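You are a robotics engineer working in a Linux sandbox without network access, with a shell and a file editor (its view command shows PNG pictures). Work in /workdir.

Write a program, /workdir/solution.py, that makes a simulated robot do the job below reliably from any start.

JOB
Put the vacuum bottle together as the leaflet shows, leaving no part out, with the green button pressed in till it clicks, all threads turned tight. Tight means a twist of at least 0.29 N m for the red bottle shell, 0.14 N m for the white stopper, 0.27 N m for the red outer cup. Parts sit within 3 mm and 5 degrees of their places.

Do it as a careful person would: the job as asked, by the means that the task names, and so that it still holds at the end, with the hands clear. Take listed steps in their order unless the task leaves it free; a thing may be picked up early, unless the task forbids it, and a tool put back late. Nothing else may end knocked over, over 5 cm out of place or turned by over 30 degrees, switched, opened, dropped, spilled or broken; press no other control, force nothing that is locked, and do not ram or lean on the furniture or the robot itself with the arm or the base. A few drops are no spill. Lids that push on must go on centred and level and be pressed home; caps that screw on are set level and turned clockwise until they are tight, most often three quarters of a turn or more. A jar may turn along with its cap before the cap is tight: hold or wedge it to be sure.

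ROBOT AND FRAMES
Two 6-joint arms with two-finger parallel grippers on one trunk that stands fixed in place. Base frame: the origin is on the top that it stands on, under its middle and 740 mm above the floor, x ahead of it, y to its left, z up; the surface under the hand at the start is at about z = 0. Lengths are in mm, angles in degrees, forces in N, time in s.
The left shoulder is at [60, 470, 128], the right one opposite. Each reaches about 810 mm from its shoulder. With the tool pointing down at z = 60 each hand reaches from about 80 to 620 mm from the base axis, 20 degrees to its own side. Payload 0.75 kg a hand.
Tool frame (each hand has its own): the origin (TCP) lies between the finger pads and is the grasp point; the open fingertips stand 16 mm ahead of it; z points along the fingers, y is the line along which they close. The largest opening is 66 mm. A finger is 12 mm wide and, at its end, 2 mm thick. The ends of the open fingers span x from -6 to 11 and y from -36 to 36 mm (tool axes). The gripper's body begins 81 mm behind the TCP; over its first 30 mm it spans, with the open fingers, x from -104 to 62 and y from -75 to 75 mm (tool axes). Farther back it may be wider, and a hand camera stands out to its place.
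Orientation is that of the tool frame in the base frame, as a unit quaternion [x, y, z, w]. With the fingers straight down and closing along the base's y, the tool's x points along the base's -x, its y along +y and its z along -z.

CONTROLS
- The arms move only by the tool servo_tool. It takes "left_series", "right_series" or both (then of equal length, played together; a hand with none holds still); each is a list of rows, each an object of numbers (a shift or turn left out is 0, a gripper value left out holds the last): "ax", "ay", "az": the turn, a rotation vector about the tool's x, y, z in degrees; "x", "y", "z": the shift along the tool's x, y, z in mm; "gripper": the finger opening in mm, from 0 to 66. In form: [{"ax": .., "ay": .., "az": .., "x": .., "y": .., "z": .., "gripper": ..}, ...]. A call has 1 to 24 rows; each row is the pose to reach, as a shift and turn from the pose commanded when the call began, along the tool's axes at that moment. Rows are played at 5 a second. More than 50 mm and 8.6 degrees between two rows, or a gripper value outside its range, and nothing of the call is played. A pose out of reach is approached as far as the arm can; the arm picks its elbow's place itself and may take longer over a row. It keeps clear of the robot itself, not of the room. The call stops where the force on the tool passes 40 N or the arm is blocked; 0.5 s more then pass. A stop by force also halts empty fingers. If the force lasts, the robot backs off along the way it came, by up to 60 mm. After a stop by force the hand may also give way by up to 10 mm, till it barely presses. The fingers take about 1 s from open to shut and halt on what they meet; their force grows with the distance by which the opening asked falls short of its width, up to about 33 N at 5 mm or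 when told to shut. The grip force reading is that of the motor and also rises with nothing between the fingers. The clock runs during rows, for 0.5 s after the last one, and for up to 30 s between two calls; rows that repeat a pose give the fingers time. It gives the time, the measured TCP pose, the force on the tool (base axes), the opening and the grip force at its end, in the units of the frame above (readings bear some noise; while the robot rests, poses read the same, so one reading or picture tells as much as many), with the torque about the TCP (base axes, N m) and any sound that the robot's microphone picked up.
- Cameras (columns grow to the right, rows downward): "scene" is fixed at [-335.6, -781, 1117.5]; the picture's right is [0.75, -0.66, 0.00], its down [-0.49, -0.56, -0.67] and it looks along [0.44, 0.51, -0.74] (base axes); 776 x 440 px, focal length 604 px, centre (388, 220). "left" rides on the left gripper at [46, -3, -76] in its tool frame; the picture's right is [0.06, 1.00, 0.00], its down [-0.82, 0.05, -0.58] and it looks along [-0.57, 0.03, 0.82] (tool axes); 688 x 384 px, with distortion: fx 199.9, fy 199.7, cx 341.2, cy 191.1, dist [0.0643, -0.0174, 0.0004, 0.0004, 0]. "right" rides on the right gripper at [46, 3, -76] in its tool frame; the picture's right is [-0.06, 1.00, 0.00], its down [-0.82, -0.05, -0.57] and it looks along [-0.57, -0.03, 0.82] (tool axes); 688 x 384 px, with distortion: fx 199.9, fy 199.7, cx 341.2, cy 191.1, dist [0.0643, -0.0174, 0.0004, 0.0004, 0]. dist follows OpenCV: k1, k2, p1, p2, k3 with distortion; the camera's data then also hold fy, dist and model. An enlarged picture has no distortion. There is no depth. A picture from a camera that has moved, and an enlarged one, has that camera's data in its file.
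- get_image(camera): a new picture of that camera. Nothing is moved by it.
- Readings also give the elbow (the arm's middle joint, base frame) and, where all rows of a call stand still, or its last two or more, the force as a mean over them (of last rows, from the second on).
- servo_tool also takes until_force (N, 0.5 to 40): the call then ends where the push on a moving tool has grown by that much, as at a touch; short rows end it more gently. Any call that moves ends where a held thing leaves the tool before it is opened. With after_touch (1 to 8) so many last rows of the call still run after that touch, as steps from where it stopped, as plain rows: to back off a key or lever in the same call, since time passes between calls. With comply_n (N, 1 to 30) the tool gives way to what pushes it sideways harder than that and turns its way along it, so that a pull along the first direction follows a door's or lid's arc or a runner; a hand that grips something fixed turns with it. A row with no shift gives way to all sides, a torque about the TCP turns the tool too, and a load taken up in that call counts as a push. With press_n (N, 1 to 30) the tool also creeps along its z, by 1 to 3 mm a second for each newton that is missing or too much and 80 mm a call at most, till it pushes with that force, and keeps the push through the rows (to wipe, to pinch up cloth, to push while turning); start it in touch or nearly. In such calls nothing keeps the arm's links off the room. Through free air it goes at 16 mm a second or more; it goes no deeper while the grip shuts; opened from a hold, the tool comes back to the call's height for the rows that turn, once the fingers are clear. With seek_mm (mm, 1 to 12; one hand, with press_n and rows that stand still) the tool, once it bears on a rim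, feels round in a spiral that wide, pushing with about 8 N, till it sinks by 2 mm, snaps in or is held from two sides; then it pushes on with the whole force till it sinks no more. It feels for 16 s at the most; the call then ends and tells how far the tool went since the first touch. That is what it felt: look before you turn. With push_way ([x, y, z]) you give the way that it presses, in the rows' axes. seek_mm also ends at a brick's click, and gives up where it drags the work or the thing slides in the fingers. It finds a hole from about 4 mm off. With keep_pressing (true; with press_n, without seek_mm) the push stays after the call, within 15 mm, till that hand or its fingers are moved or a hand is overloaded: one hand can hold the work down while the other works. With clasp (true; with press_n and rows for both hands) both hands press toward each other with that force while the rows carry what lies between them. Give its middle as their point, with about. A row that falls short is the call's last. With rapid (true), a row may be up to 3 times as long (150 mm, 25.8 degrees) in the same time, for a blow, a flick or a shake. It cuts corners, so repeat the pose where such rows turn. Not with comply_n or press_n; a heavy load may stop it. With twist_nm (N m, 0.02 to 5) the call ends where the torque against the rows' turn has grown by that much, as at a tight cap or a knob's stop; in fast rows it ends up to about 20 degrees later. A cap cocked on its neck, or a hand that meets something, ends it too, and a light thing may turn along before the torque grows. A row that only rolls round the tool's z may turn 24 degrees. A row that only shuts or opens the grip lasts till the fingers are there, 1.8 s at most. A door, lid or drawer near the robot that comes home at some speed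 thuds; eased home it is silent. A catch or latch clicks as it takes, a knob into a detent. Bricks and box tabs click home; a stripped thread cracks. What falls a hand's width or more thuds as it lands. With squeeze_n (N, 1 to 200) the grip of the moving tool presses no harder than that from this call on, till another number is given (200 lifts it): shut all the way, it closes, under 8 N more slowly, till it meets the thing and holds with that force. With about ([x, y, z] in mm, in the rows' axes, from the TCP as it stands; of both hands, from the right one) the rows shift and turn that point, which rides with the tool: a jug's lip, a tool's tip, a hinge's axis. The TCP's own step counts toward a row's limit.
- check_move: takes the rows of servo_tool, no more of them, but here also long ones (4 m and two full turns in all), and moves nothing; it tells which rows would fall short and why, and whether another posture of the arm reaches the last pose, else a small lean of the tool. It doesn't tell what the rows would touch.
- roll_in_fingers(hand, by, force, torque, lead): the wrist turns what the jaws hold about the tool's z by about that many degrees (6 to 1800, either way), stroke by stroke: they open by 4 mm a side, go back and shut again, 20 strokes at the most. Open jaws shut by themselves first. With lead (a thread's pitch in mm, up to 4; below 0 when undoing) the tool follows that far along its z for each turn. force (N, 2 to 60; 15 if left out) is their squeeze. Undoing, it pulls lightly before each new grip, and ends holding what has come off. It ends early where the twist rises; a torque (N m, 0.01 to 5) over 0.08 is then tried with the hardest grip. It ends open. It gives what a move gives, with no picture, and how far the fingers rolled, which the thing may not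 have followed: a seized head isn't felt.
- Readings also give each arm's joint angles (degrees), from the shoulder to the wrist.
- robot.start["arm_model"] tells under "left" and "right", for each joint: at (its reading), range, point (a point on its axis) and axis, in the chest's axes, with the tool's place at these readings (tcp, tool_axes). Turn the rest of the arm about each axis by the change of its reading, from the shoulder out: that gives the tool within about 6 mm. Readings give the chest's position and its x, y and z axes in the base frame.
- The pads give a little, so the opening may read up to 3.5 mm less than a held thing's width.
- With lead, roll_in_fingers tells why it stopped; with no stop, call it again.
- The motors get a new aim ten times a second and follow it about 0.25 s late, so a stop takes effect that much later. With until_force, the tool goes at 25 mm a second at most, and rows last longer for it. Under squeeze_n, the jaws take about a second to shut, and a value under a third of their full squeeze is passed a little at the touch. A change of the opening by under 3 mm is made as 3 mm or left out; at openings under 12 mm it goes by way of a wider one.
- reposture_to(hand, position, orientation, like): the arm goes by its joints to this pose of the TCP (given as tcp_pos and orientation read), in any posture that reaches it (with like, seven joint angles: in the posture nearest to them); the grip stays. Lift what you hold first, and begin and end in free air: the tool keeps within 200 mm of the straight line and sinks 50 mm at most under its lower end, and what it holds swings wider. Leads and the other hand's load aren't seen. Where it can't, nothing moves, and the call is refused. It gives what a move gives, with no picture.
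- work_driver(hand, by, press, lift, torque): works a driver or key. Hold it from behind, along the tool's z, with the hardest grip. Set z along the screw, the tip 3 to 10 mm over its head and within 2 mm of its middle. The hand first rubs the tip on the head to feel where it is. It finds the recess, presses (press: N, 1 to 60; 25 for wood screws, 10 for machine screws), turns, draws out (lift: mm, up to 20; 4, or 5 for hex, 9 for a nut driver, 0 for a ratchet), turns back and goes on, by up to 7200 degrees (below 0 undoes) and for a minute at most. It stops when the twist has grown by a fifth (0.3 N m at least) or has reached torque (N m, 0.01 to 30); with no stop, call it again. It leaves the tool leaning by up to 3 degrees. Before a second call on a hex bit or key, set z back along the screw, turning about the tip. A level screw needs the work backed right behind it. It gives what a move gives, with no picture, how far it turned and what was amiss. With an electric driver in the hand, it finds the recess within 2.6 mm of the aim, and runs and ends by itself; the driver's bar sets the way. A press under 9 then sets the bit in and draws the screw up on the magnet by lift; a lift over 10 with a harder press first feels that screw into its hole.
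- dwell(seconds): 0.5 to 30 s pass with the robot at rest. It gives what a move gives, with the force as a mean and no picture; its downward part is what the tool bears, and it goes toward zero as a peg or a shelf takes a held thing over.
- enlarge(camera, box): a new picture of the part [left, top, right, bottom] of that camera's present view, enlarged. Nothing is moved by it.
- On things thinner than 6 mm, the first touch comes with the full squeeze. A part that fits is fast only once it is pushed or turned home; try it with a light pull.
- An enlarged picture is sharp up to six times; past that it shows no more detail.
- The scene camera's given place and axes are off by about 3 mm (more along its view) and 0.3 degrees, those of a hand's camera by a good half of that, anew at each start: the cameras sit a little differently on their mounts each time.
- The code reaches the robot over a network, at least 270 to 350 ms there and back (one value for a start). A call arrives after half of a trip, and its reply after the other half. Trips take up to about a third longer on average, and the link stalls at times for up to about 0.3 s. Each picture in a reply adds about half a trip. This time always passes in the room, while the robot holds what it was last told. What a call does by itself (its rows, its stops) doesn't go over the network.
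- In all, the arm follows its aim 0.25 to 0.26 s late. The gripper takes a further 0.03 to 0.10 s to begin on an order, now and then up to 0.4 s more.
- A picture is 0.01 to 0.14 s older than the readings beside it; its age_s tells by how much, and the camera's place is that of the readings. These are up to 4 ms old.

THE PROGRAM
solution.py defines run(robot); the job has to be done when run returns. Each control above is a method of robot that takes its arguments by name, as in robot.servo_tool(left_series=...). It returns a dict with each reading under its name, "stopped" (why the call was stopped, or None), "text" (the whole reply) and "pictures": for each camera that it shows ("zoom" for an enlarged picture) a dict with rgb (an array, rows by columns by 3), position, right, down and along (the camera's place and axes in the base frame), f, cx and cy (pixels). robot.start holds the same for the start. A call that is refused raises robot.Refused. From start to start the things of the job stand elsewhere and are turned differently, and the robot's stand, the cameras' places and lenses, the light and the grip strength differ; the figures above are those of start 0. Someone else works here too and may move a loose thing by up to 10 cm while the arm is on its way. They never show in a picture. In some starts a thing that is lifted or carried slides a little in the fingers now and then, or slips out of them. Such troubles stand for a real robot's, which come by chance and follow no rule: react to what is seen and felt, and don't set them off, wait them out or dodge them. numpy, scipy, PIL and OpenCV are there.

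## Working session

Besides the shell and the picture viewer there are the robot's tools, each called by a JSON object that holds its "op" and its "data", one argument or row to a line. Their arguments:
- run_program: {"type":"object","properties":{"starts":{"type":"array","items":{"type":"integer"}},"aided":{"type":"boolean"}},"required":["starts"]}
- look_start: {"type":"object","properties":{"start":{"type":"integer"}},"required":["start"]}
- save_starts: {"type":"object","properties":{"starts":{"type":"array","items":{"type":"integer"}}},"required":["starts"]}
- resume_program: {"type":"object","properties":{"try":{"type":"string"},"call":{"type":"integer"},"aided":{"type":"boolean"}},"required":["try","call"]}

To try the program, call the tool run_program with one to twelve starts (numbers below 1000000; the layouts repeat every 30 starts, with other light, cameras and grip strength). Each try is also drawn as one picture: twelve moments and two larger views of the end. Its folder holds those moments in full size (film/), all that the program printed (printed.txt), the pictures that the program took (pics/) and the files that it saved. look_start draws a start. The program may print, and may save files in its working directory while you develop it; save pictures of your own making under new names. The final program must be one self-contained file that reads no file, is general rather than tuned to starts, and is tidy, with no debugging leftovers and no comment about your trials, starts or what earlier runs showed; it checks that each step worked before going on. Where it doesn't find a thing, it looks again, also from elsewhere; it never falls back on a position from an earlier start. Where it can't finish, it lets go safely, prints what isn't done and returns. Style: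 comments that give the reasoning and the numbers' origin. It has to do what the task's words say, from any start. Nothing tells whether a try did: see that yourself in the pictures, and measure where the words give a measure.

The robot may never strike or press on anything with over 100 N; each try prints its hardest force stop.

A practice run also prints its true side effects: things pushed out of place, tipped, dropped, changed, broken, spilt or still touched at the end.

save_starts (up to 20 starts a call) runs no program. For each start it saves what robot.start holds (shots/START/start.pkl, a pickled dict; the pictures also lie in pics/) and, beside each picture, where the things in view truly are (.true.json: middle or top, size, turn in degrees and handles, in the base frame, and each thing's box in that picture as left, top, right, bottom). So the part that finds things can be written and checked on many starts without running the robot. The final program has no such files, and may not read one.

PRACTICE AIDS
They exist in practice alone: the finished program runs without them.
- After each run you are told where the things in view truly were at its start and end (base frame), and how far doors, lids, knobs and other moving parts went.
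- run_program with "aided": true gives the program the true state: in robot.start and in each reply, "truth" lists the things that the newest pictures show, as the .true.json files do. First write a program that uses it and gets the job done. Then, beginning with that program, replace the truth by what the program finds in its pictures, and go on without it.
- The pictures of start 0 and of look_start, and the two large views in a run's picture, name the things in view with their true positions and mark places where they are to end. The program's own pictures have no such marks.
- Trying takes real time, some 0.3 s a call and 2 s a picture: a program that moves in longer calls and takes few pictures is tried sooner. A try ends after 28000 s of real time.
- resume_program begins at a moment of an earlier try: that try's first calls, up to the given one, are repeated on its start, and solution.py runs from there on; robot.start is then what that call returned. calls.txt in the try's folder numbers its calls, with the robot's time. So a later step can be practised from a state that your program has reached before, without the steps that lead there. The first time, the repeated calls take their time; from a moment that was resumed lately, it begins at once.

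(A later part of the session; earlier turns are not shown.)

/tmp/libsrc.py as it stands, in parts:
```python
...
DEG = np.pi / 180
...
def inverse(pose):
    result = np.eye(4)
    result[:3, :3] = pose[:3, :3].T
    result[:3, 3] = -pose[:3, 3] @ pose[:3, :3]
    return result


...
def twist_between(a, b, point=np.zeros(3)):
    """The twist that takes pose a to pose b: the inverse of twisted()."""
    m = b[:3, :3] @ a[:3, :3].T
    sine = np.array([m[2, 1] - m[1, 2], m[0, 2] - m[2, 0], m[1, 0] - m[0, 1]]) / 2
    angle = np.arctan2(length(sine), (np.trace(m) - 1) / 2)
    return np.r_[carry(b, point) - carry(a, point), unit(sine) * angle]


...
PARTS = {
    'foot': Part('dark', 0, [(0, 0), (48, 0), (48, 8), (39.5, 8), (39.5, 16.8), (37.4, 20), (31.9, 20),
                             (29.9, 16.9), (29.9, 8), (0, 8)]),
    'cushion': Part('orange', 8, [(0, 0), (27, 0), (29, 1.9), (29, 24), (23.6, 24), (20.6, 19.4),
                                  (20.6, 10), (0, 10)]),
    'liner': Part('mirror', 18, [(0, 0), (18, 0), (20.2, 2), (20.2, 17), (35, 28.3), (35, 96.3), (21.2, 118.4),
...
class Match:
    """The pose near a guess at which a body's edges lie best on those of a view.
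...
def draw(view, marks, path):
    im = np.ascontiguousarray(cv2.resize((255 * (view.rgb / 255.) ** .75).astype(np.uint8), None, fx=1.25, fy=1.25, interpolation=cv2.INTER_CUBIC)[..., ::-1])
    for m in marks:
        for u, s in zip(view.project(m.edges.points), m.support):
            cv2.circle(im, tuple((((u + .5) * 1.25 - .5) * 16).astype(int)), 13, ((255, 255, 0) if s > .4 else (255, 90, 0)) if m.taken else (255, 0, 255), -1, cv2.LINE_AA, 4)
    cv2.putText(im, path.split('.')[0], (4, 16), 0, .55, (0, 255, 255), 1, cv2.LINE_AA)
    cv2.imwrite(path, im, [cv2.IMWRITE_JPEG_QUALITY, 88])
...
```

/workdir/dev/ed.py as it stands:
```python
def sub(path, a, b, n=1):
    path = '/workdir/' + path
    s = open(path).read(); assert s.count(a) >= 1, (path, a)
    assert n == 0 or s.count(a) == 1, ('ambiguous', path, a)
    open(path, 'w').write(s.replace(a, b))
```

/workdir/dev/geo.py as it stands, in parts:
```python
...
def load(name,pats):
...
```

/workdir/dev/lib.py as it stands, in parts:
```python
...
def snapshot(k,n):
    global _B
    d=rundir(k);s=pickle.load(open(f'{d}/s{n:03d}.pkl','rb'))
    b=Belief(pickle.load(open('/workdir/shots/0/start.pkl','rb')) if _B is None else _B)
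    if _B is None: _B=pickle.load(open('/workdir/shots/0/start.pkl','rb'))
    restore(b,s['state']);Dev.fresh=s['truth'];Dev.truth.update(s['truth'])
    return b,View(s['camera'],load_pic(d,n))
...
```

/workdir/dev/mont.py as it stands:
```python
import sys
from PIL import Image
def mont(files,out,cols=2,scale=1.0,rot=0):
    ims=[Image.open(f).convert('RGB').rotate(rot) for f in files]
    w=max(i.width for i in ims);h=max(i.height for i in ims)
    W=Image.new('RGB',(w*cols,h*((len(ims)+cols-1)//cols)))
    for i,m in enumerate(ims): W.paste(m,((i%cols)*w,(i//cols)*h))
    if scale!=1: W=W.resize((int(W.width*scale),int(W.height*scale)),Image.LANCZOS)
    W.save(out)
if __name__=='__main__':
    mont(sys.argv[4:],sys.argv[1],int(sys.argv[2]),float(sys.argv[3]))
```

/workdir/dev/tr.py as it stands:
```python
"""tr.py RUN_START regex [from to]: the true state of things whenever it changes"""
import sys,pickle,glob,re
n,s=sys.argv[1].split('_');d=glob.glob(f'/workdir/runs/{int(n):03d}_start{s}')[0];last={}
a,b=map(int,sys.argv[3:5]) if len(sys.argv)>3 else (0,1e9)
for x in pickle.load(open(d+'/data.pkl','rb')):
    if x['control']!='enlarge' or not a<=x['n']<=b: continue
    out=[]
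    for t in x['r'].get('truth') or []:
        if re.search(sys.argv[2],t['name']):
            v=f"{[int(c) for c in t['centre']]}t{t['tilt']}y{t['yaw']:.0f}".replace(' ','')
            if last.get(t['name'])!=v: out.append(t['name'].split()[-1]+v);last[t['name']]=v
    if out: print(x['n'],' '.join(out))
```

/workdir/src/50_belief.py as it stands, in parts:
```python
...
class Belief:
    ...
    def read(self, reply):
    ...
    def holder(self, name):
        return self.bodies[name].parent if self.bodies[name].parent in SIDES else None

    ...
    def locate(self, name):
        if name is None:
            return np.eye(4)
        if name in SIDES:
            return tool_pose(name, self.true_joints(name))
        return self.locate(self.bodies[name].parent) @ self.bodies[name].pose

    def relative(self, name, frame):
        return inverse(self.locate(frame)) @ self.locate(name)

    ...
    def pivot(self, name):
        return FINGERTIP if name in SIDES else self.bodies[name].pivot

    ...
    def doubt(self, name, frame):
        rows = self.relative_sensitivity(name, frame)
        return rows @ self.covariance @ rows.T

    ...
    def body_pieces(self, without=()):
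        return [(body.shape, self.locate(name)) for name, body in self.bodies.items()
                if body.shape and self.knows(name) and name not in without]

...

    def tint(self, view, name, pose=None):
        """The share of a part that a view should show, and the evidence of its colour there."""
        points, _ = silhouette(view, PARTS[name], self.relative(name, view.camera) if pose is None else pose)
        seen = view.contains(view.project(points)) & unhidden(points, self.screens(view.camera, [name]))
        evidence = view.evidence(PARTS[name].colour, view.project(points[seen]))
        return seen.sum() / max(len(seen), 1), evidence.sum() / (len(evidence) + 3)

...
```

```bash
cd /workdir && cat dev/notes.py; python3 dev/notes.py 30 | cut -c1-260 | head -60
```

```text
"""notes.py RUN: unusual lines in the robot's replies"""
import pickle,glob,sys,re,numpy as np
np.set_printoptions(precision=0,suppress=True,linewidth=200)
for d in sorted(glob.glob(f'/workdir/runs/{int(sys.argv[1]):03d}_*')):
    for x in pickle.load(open(d+'/data.pkl','rb')):
        if x['control']=='enlarge': continue
        side=x['args'].get('hand') or ('left' if 'left_series' in x['args'] else 'right')
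        L=[l for l in x['r']['text'].split('\n') if not l.startswith(('left_','right_','chest','time','stops so','hardest press')) and l.strip() and 'joints allow' not in l and 'heard: snap' not in l]
        L=[re.sub(r'; the commanded pose is now the measured one|, approached as far as the arm can|stopped in |\(1 is at the shoulder\)','',l) for l in L]
        if L and not (len(sys.argv)>2 and not re.search(sys.argv[2],' '.join(L))): print(d.split('start')[1],x['n'],x['control'][:4],np.degrees(x['q'][side]),' | '.join(L)[:190])
60 51 serv [67. 43. 61. -2. 60.  6.] row 7 (right hand): the held thing left the tool
60 373 serv [ 17. -69. 130.  -2. 110.  21.] left hand out of reach: row 6 (row 6: the arm can't take that pose from this posture; short by 26.0 mm and 0.0 degrees)
60 374 serv [ 16. -69. 130.  -2. 110.  20.] left hand out of reach: row 1 (row 1: the arm can't take that pose from this posture; short by 20.0 mm and 6.0 degrees)
60 375 serv [  2. -82. 126. -34. 126.  10.] left hand out of reach: row 6 (row 6: joint 5 at its end ; short by 20.0 mm and 4.0 degrees)
60 378 serv [-37. -77. 124. -12. 116. -24.] the left upper arm leant on something, up to 96 N | row 4 (left hand): the arm was blocked (upper arm on something outside)
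61 1014 serv [35. 13. 77. -7. 73. 55.] heard: thud | row 14 (right hand): the held thing left the tool
62 56 serv [72. 27. 89.  0. 64. 74.] row 7 (right hand): the held thing left the tool
62 57 serv [72. 27. 89.  0. 64. 74.] row 3 (right hand): the held thing left the tool
62 76 serv [72. 27. 89.  0. 65. 74.] row 7 (right hand): the held thing left the tool
62 381 serv [  3. -65. 121.  -3. 109.   7.] right hand out of reach: row 7 (row 7: the arm can't take that pose from this posture; short by 16.0 mm and 6.0 degrees)
62 382 serv [ -4. -73. 116.   4. 126. -15.] right hand out of reach: row 4 (row 4: joint 5 at its end ; short by 29.0 mm and 7.0 degrees)
62 389 serv [ -3. -73. 116.   4. 126. -15.] right hand out of reach: row 1 (row 1: joint 5 at its end ; short by 28.0 mm and 7.0 degrees)
62 393 serv [ -2. -73. 116.   4. 126. -14.] right hand out of reach: row 1 (row 1: joint 5 at its end ; short by 28.0 mm and 7.0 degrees)
62 407 serv [ -2. -73. 116.   4. 126. -15.] right hand out of reach: row 1 (row 1: joint 5 at its end ; short by 27.0 mm and 7.0 degrees)
62 448 serv [ -2. -73. 116.   4. 126. -15.] right hand out of reach: row 1 (row 1: joint 5 at its end ; short by 28.0 mm and 7.0 degrees)
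62 452 serv [ -2. -73. 116.   4. 126. -15.] right hand out of reach: row 1 (row 1: joint 5 at its end ; short by 28.0 mm and 7.0 degrees)
62 467 serv [ -1. -73. 116.   4. 126. -15.] right hand out of reach: row 1 (row 1: joint 5 at its end ; short by 23.0 mm and 6.0 degrees)
62 490 serv [ -1. -73. 116.   4. 126. -15.] right hand out of reach: row 1 (row 1: joint 5 at its end ; short by 23.0 mm and 6.0 degrees)
62 494 serv [  0. -73. 116.   4. 126. -14.] right hand out of reach: row 1 (row 1: joint 5 at its end ; short by 25.0 mm and 6.0 degrees)
62 508 serv [ -0. -73. 116.   5. 126. -14.] right hand out of reach: row 1 (row 1: joint 5 at its end ; short by 23.0 mm and 6.0 degrees)
62 527 serv [  1. -73. 116.   5. 126. -14.] right hand out of reach: row 1 (row 1: joint 5 at its end ; short by 25.0 mm and 6.0 degrees)
62 528 serv [-45. -68. 117.  15. 125. -58.] right hand out of reach: row 3 (row 3: joint 5 at its end ; short by 20.0 mm and 1.0 degrees)
62 531 serv [-37. -68. 116.  15. 125. -50.] right hand out of reach: row 1 (row 1: joint 5 at its end ; short by 32.0 mm and 2.0 degrees)
62 532 serv [-38. -69. 116.  15. 126. -51.] right hand out of reach: row 1 (row 1: joint 5 at its end ; short by 11.0 mm and 1.0 degrees)
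62 533 serv [-41. -69. 117.  15. 126. -53.] right hand out of reach: row 1 (row 1: joint 5 at its end ; short by 9.0 mm and 1.0 degrees)
62 535 serv [-38. -69. 116.  15. 126. -51.] right hand out of reach: row 1 (row 1: joint 5 at its end ; short by 36.0 mm and 2.0 degrees)
62 536 serv [ 80. -75. 120. -16. 126.  57.] right hand out of reach: row 8 (row 8: joint 5 at its end ; short by 6.0 mm and 0.0 degrees)
62 537 serv [ 75. -77. 120. -17. 126.  52.] right hand out of reach: row 1 (row 1: joint 5 at its end ; short by 24.0 mm and 2.0 degrees)
62 538 serv [-131.  -72.  124.   22.  125. -103.] right hand out of reach: row 8 (row 8: joint 5 at its end ; short by 12.0 mm and 0.0 degrees)
62 539 serv [-84. -88. 124.   3. 117. -88.] right hand out of reach: row 13 (row 13: the arm would meet the robot's body; short by 17.0 mm and 6.0 degrees)
62 540 serv [-23. -82. 121.  -5. 126. -18.] right hand out of reach: row 8 (row 8: joint 5 at its end ; short by 6.0 mm and 3.0 degrees)
62 545 serv [-23. -82. 121.  -5. 126. -18.] right hand out of reach: row 1 (row 1: joint 5 at its end ; short by 32.0 mm and 5.0 degrees)
62 546 serv [-92. -76. 125.  16. 126. -84.] right hand out of reach: row 5 (row 5: joint 5 at its end ; short by 24.0 mm and 2.0 degrees)
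62 549 serv [-69. -77. 122.  11. 126. -60.] right hand out of reach: row 1 (row 1: joint 5 at its end ; short by 6.0 mm and 1.0 degrees)
62 550 serv [-69. -77. 122.  11. 126. -60.] right hand out of reach: row 1 (row 1: joint 5 at its end ; short by 12.0 mm and 1.0 degrees)
62 551 serv [-69. -77. 122.  12. 126. -60.] right hand out of reach: row 1 (row 1: joint 5 at its end ; short by 10.0 mm and 1.0 degrees)
62 553 serv [-69. -77. 122.  12. 126. -60.] right hand out of reach: row 1 (row 1: joint 5 at its end ; short by 39.0 mm and 4.0 degrees)
62 554 serv [-70. -77. 122.  12. 126. -60.] right hand out of reach: row 1 (row 1: joint 5 at its end ; short by 9.0 mm and 2.0 degrees)
62 555 serv [-85. -87. 123.  15. 124. -73.] right hand out of reach: row 4 (row 4: the arm would meet the robot's body; short by 4.0 mm and 2.0 degrees)
62 556 serv [-59. -89. 120.   4. 125. -64.] right hand out of reach: row 3 (row 3: the arm would meet the robot's body; short by 12.0 mm and 2.0 degrees)
62 557 serv [-113.  -68.  118.   20.  125.  -85.] right hand out of reach: row 9 (row 9: joint 5 at its end ; short by 23.0 mm and 0.0 degrees)
62 562 serv [-41. -68. 108.  -5. 126. -40.] right hand out of reach: row 8 (row 8: joint 5 at its end ; short by 10.0 mm and 2.0 degrees)
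62 563 serv [-43. -58. 106.   1. 120. -47.] right hand out of reach: row 6 (row 6: the arm can't take that pose from this posture; short by 6.0 mm and 1.0 degrees)
62 564 serv [-43. -58. 106.   1. 120. -47.] right hand out of reach: row 1 (row 1: the arm can't take that pose from this posture; short by 23.0 mm and 2.0 degrees)
62 567 serv [-44. -58. 106.   1. 120. -48.] right hand out of reach: row 1 (row 1: the arm can't take that pose from this posture; short by 40.0 mm and 3.0 degrees)
62 568 serv [ -2. -61. 105. -11. 126. -12.] right hand out of reach: row 2 (row 2: joint 5 at its end ; short by 22.0 mm and 3.0 degrees)
62 572 serv [-14. -61. 103.  -9. 126. -24.] right hand out of reach: row 1 (row 1: joint 5 at its end ; short by 19.0 mm and 5.0 degrees)
62 573 serv [-89. -60. 105.  11. 126. -88.] right hand out of reach: row 2 (row 2: joint 5 at its end ; short by 24.0 mm and 2.0 degrees)
62 576 serv [-73. -58. 104.   8. 123. -75.] right hand out of reach: row 1 (row 1: the arm can't take that pose from this posture; short by 27.0 mm and 1.0 degrees)
62 577 serv [-61. -58. 104.   5. 122. -66.] right hand out of reach: row 1 (row 1: the arm can't take that pose from this posture; short by 22.0 mm and 2.0 degrees)
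65 31 serv [-71. -16. 148.  17.  46. -71.] row 7 (left hand): the held thing left the tool
65 248 serv [-55.   6.  92.  -1.  68.   6.] row 6 (left hand): the held thing left the tool
70 34 serv [74. 27. 89. -2. 65. 59.] row 7 (right hand): the held thing left the tool
70 58 serv [60. 21. 74. -0. 87. 20.] row 5 (right hand): the held thing left the tool
73 48 serv [ 75.   8. 122.   4.  37. -24.] row 6 (right hand): the held thing left the tool
73 81 serv [ 77.  16. 109.  -3.  57.  14.] row 6 (right hand): the held thing left the tool
73 83 serv [ 77.  15. 108.  -3.  58.  14.] row 2 (right hand): the held thing left the tool
73 123 serv [ 77.   9. 121.  -5.  36.   1.] row 5 (right hand): the held thing left the tool
73 458 serv [ 65.  25.  68.   3.  74. -28.] heard: thud
79 45 serv [ 80.   3. 128. -21.  49. -84.] row 7 (right hand): the held thing left the tool
```

```bash
cd /workdir && V=1 W=250 dev/L 30_73 40 130 | grep -v "SINK\|MISS" | sed 's/lag \[[^]]*\]//; s/  */ /g; s/M \[[^]]*\]//' | awk '{ if ($3!="." || $0 ~ /stopp| w 5/) print }' | cut -c1-170 | head -70; python3 dev/tr.py 30_73 cushion
```

```text
[48 110s] . servo r 7 tcp [149.8 -97.1 31.1] F [1.1, -0.6, 1.0]  w 54.10 1.40 stopped in row 6 (right hand): the held thing left the tool; the commanded pose is now the m
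[49 112s] . servo r 3 tcp [149.7 -97.5 30.9] F [-0.9, 0.2, 1.5]  w 54.80 4.80 
[49 112s] GRIP cushion 54.80
[50 114s] . servo r 7 tcp [150.9 -94.9 78. ] F [-0.3, 0.4, -1.9]  w 54.80 0.10 
[51 114s] HOLD cushion False 54.80 [ 1. -0.22]
[51 114s] SETBACK cushion it slipped out of the fingers
[52 116s] . repos r 0 tcp [151.2 -94.8 78. ] F [0.6, 0.6, 0.8]  w 54.80 0.10 
[53 117s] . servo r 2 tcp [151.3 -94.7 78.1] F [-0.1, 0.8, -0.6]  w 54.80 0.10 
[57 131s] STEP cushion 2 
[58 131s] ON STACK? cushion 0
[61 131s] LOOKOUT right 30 ['cushion']
[66 143s] ON STACK? cushion 0
[66 143s] LOOKOUT right 0 ['cushion']
[69 150s] ON STACK? cushion 0
[69 150s] LOOKOUT right 60 ['cushion']
[72 158s] FOUND cushion right camera 1.03 67.77
[73 158s] PLAN cushion 0.59 right
[81 174s] . servo r 6 tcp [155.6 -90.8 29.3] F [0.1, 1.0, 0.5]  w 53.10 1.70 stopped in row 6 (right hand): the held thing left the tool; the commanded pose is now the me
[82 176s] . servo r 3 tcp [155.5 -91.5 29.3] F [0.4, -0.5, -0.8]  w 54.80 1.40 
[82 176s] GRIP cushion 54.80
[83 177s] . servo r 7 tcp [156.8 -88. 44.3] F [-0.8, 0.0, -2.6]  w 54.10 0.00 stopped in row 2 (right hand): the held thing left the tool; the commanded pose is now the m
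[83 177s] SETBACK cushion the hand was stopped
[84 178s] . repos r 0 tcp [157.1 -88.5 44.4] F [0.4, 0.0, -0.4]  w 54.10 0.00 
[85 178s] HOLD cushion True 54.10 [0.98 0.83]
[85 178s] STEP cushion 3 
[85 178s] HOVER cushion 0.23 0.00
[86 183s] . servo r 13 tcp [315.5 14.1 91.4] F [-2.4, -5.5, -0.9]  w 54.10 0.00 
[87 183s] HOLD cushion True 54.10 [ 1. -0.18]
[89 186s] . servo r 4 tcp [328.3 18.4 84.2] F [-4.5, -6.1, -0.5]  w 54.10 0.00 
[90 187s] . servo r 2 tcp [328.9 18.7 84.9] F [-0.9, -1.2, -0.2]  w 54.10 0.10 
[91 187s] HOLD cushion False 54.10 [ 1. -0.19]
[91 187s] SETBACK cushion it slipped out of the fingers
[92 190s] . servo r 2 tcp [328.8 19.2 86. ] F [-1.6, -3.1, -0.8]  w 54.10 0.00 
[97 206s] STEP cushion 4 
[98 206s] ON STACK? cushion 0
[101 206s] LOOKOUT right 30 ['cushion']
[106 218s] ON STACK? cushion 0
[106 218s] LOOKOUT right 0 ['cushion']
[109 226s] ON STACK? cushion 0
[109 226s] LOOKOUT right 60 ['cushion']
[112 234s] FOUND cushion right camera 1.02 69.81
[113 234s] PLAN cushion 0.60 right
[123 252s] . servo r 7 tcp [155. -89.9 31.1] F [0.3, -1.1, 0.3]  w 55.10 3.50 stopped in row 5 (right hand): the held thing left the tool; the commanded pose is now the m
[124 254s] . servo r 3 tcp [154.9 -90.1 31.1] F [1.0, -1.1, 0.9]  w 55.40 7.30 
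[124 254s] GRIP cushion 55.40
[125 256s] . servo r 7 tcp [155.4 -86.9 78.1] F [-0.5, -0.3, -1.8]  w 55.40 6.80 
[126 256s] HOLD cushion True 55.40 [1. 0.88]
[126 256s] HOVER cushion 0.23 0.00
[127 258s] . repos r 0 tcp [155.3 -87.4 78.1] F [0.8, 1.9, -1.4]  w 55.40 7.10 
[128 263s] . servo r 18 tcp [310.5 16.1 80.3] F [-1.4, -5.2, -0.6]  w 55.40 7.40 
[129 263s] HOLD cushion True 55.40 [1. 0.8]
1 cushion[144,-103,12]t0y-169
51 cushion[149,-100,12]t0y-166
85 cushion[149,-96,12]t0y-167
126 cushion[151,-92,59]t1y-167
129 cushion[308,10,62]t1y131
134 cushion[308,10,45]t0y131
137 cushion[306,9,45]t1y131
145 cushion[307,11,28]t0y132
189 cushion[307,11,28]t0y133
247 cushion[308,10,28]t0y133
275 cushion[307,11,28]t0y133
340 cushion[307,12,28]t0y133
384 cushion[307,12,28]t0y131
412 cushion[307,12,28]t0y129
426 cushion[307,13,28]t0y127
553 cushion[307,14,28]t0y127
635 cushion[307,15,28]t0y126
659 cushion[307,15,28]t0y124
670 cushion[306,17,28]t0y122
860 cushion[305,18,28]t0y121
884 cushion[305,18,28]t0y120
895 cushion[306,20,28]t0y108
```

```bash
cd /workdir && V=3 W=250 dev/L 30_73 38 51 | grep -v "joints\|board\|+ right" | sed 's/lag \[[^]]*\]//; s/  */ /g; s/M \[[^]]*\]//' | grep "cushion\| \. " | cut -c1-170; ls runs/030_start73/v04*.jpg runs/030_start73/v051.jpg; python3 - <<'EOF'
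import pickle
for s in (60,61,62,65,68,70,72,73,79,82,84,85):
    D=pickle.load(open(f'/workdir/runs/030_start{s}/data.pkl','rb'))
    out=[]
    for x in D[:140]:
        for side in ('left','right'):
            rows=x['args'].get(side+'_series')
            if rows and set(rows[0])=={'gripper'} and abs(rows[-1]['gripper']-54.5)<.1:
                out.append((x['n'],[round(r['gripper'],1) for r in rows][:1],x['r'][side+'_width'],x['r'][side+'_finger_force'],(x['r']['stopped'] or '')[11:17]))
    print(s,out)
EOF
```

```text
[38 82s] PLAN cushion 0.60 right
[39 90s] . servo r 17 tcp [ 392.6 -479.9 170.2] F [3.2, -0.8, 0.6]  w 66.00 0.00 
[40 94s] . servo r 16 tcp [ 150. -108.2 75.8] F [-0.9, -2.3, -0.3]  w 66.00 0.00 
[41 94s] + cushion q0.91 vis1.00 n204 sur1.2 jump [0.5 0.6 0.3] [ 0. -0.1 0. ] err[5.7 7.2 0.3] tilt 0.8/0
[42 94s] + cushion q0.92 vis1.00 n589 sur0.6 jump [ 0. 0.1 -0.2] [ 0.4 -0.4 -0.1] err[5.8 7.1 0.4] tilt 0.6/0
[43 98s] . servo r 3 tcp [ 151.4 -103. 53. ] F [-0.5, 0.6, 0.4]  w 66.00 0.10 
[44 98s] + cushion q0.90 vis1.00 n514 sur0.3 jump [-0. -0.3 -0. ] [ 0.2 -0. -0.1] err[5.8 7.1 0.4] tilt 0.5/0
[45 100s] . servo r 2 tcp [ 150. -102.8 51. ] F [-1.0, -2.1, 1.2]  w 66.00 0.10 
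[46 102s] . servo r 4 tcp [150.1 -97. 31.1] F [0.9, 0.3, 1.4]  w 66.00 0.00 
[47 102s] + cushion q0.89 vis1.00 n607 sur0.3 jump [ 0.2 -0.3 0. ] [ 0.2 0. -0.1] err[5.7 7.1 0.4] tilt 0.5/0
[48 110s] . servo r 7 tcp [149.8 -97.1 31.1] F [1.1, -0.6, 1.0]  w 54.10 1.40 stopped in row 6 (right hand): the held thing left the tool; the commanded pose is now the m
[49 112s] . servo r 3 tcp [149.7 -97.5 30.9] F [-0.9, 0.2, 1.5]  w 54.80 4.80 
[49 112s] GRIP cushion 54.80
[50 114s] . servo r 7 tcp [150.9 -94.9 78. ] F [-0.3, 0.4, -1.9]  w 54.80 0.10 
[51 114s] - cushion q0.09 vis0.97 n591 sur1.1 jump [ 1.9 0.5 -0.2] [-0.6 -0.2 -0.2] err[ 2.1 7.1 47.5] tilt 1.7/0
[51 114s] - cushion q0.17 vis0.97 n476 sur6.4 jump [ -2.9 -28.8 18.6] [ 5.7 -1.5 -3.1] err[ 2.1 7.1 47.5] tilt 1.7/0
[51 114s] HOLD cushion False 54.80 [ 1. -0.22]
[51 114s] SETBACK cushion it slipped out of the fingers
runs/030_start73/v041.jpg
runs/030_start73/v042.jpg
runs/030_start73/v044.jpg
runs/030_start73/v047.jpg
runs/030_start73/v051.jpg
60 [(51, [65.9], 53.4, 1.6, 'row 7 '), (52, [54.5], 55.0, 5.3, '')]
61 [(60, [66.0], 55.2, 2.2, '')]
62 [(56, [65.9], 55.6, 4.0, 'row 7 '), (57, [54.5], 51.3, 17.4, 'row 3 '), (76, [65.9], 52.4, 0.9, 'row 7 '), (77, [54.5], 55.6, 5.9, '')]
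65 [(31, [66.0], 53.7, 1.9, 'row 7 '), (32, [54.5], 55.5, 4.5, '')]
68 [(35, [65.9], 55.1, 4.1, '')]
70 [(34, [65.9], 52.2, 19.4, 'row 7 '), (35, [54.5], 52.2, 19.6, ''), (55, [65.5], 55.5, 4.0, ''), (83, [64.0], 55.1, 4.9, '')]
72 [(43, [66.0], 55.1, 2.8, '')]
73 [(48, [66.0], 54.1, 1.4, 'row 6 '), (49, [54.5], 54.8, 4.8, ''), (81, [63.7], 53.1, 1.7, 'row 6 '), (82, [54.5], 54.8, 1.4, ''), (123, [64.4], 55.1, 3.5, 'row 5 '), (124, [54.5], 55.4, 7.3, '')]
79 [(45, [65.9], 51.8, 18.5, 'row 7 '), (46, [54.5], 51.8, 18.9, ''), (64, [64.1], 55.4, 6.7, '')]
82 [(35, [66.0], 51.6, 22.9, 'row 7 '), (36, [54.5], 55.7, 7.2, '')]
84 [(47, [65.9], 54.7, 0.0, 'row 7 '), (48, [54.5], 55.4, 5.2, '')]
85 [(50, [66.0], 55.0, 0.0, 'row 7 '), (51, [54.5], 55.4, 6.0, '')]
```

```bash
cd /workdir && python3 dev/mont.py /tmp/a.png 2 0.8 runs/030_start73/v047.jpg runs/030_start73/v051.jpg runs/030_start73/v085.jpg runs/030_start73/v126.jpg
```

```text
(no output)
```

View /tmp/a.png

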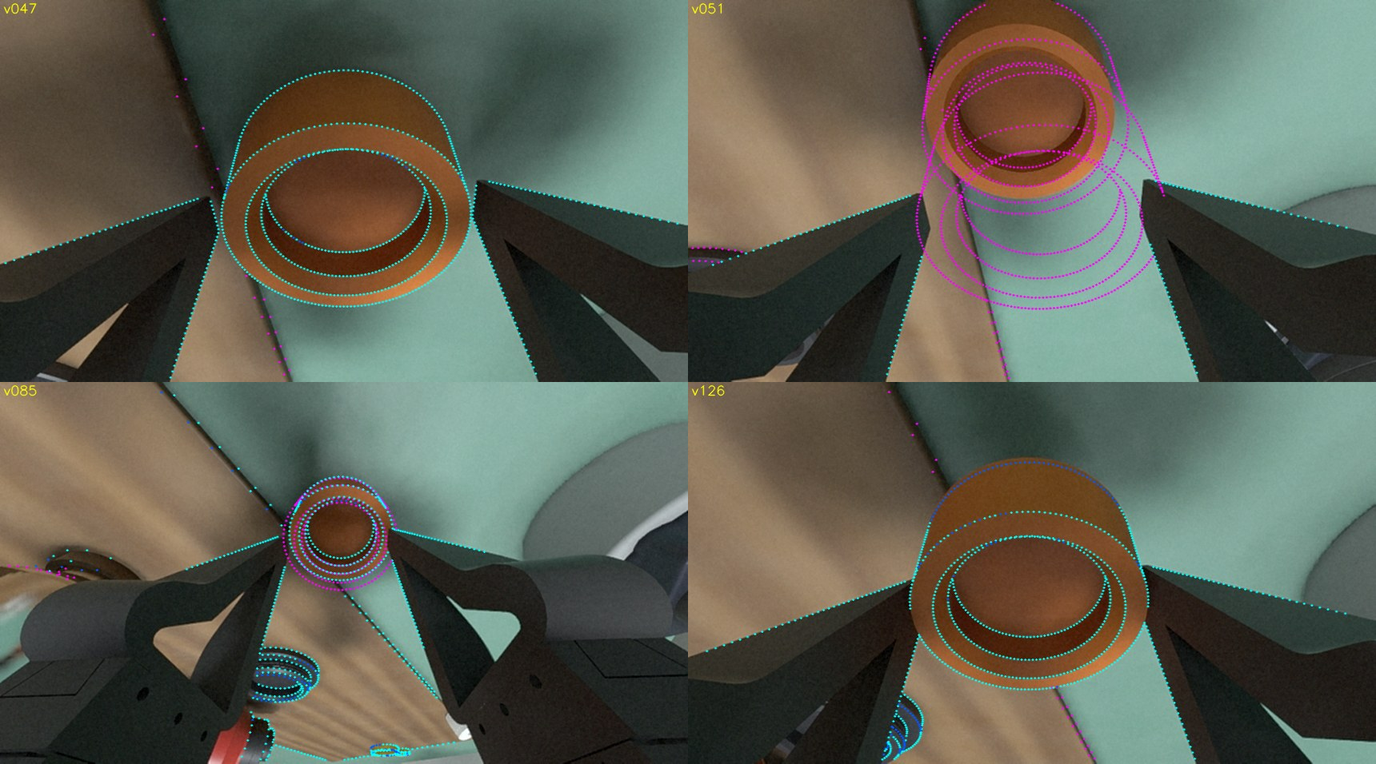

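```bash
cd /workdir
python3 - <<'EOF'
import sys; sys.path.insert(0,'dev')
from ed import sub
# ---- belief: whole-scene match
sub('src/50_belief.py','''    def tint(self, view, name, pose=None):''','''    def match_scene(self, view):
        """Fits the board with all that stands on it, as if that were one body."""
        held, back = [name for name in PARTS if self.holder(name)], inverse(self.locate('board'))
        standing = [(shape, back @ pose) for shape, pose in self.body_pieces(held)]
        screens = self.screens(view.camera, ['board'] + [name for name in PARTS if name not in held])
        return Match(view, lambda board: [(shape, board @ pose) for shape, pose in standing], self.pivot('board'),
                     self.relative('board', view.camera), self.doubt('board', view.camera), screens)

    def tint(self, view, name, pose=None):''')
EOF
cat > dev/or1.py <<'EOF'
exec(open('/workdir/dev/lib.py').read())
for run,n in [('30_79',205),('30_79',206),('30_79',217),('30_79',289)]:
    b,v=snapshot(run,n);side=v.camera.split()[0]
    for infl in (0,.5,1):
        c=b.covariance.copy();cells=np.arange(6)+b.errors[side].start
        b.covariance[cells,cells]+=(infl*b.LASTING)**2
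        t=time.time();m=b.match_scene(v);print(run,n,infl,'q',round(m.quality,2),len(m.edges),round(time.time()-t,2),twist_between(b.relative('board',v.camera),m.pose)[3:]/DEG, np.sqrt(np.trace(b.doubt(v.camera,'board')[3:,3:]))/DEG)
        m.taken=True;draw(v,[m],f'/tmp/o{n}_{infl}.jpg')
        b.covariance=c
EOF
python3 dev/or1.py; python3 dev/mont.py /tmp/a.png 2 0.8 /tmp/o205_0.jpg /tmp/o205_1.jpg /tmp/o217_0.5.jpg /tmp/o289_1.jpg
```

```text
30_79 205 0 q 0.69 617 0.15 [-0.3   1.42 -4.45] 5.344816051656536
30_79 205 0.5 q 0.71 615 0.07 [-0.27  1.59 -4.35] 5.96024820171487
30_79 205 1 q 0.71 614 0.08 [-0.27  1.56 -4.37] 7.509797508990856
30_79 206 0 q 0.58 640 0.13 [-0.18 -0.03  0.04] 0.33964279050337687
30_79 206 0.5 q 0.54 646 0.07 [ 2.26 -0.46 -0.66] 2.659484390843627
30_79 206 1 q 0.69 649 0.07 [ 2.56  0.46 -0.1 ] 5.286336843707638
30_79 217 0 q 0.56 616 0.13 [-0.6   0.25 -0.3 ] 1.09645094175478
30_79 217 0.5 q 0.66 603 0.07 [ 2.53  0.46 -0.16] 2.8565196774527766
30_79 217 1 q 0.65 606 0.08 [ 2.5   0.45 -0.19] 5.3881541057838005
30_79 289 0 q 0.58 609 0.13 [-0.03 -0.1   0.03] 0.8235593440630641
30_79 289 0.5 q 0.67 592 0.07 [ 2.77 -0.11  0.08] 2.7632860860203263
30_79 289 1 q 0.5 593 0.07 [ 3.79 -1.82 -1.13] 5.339311752763027
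```

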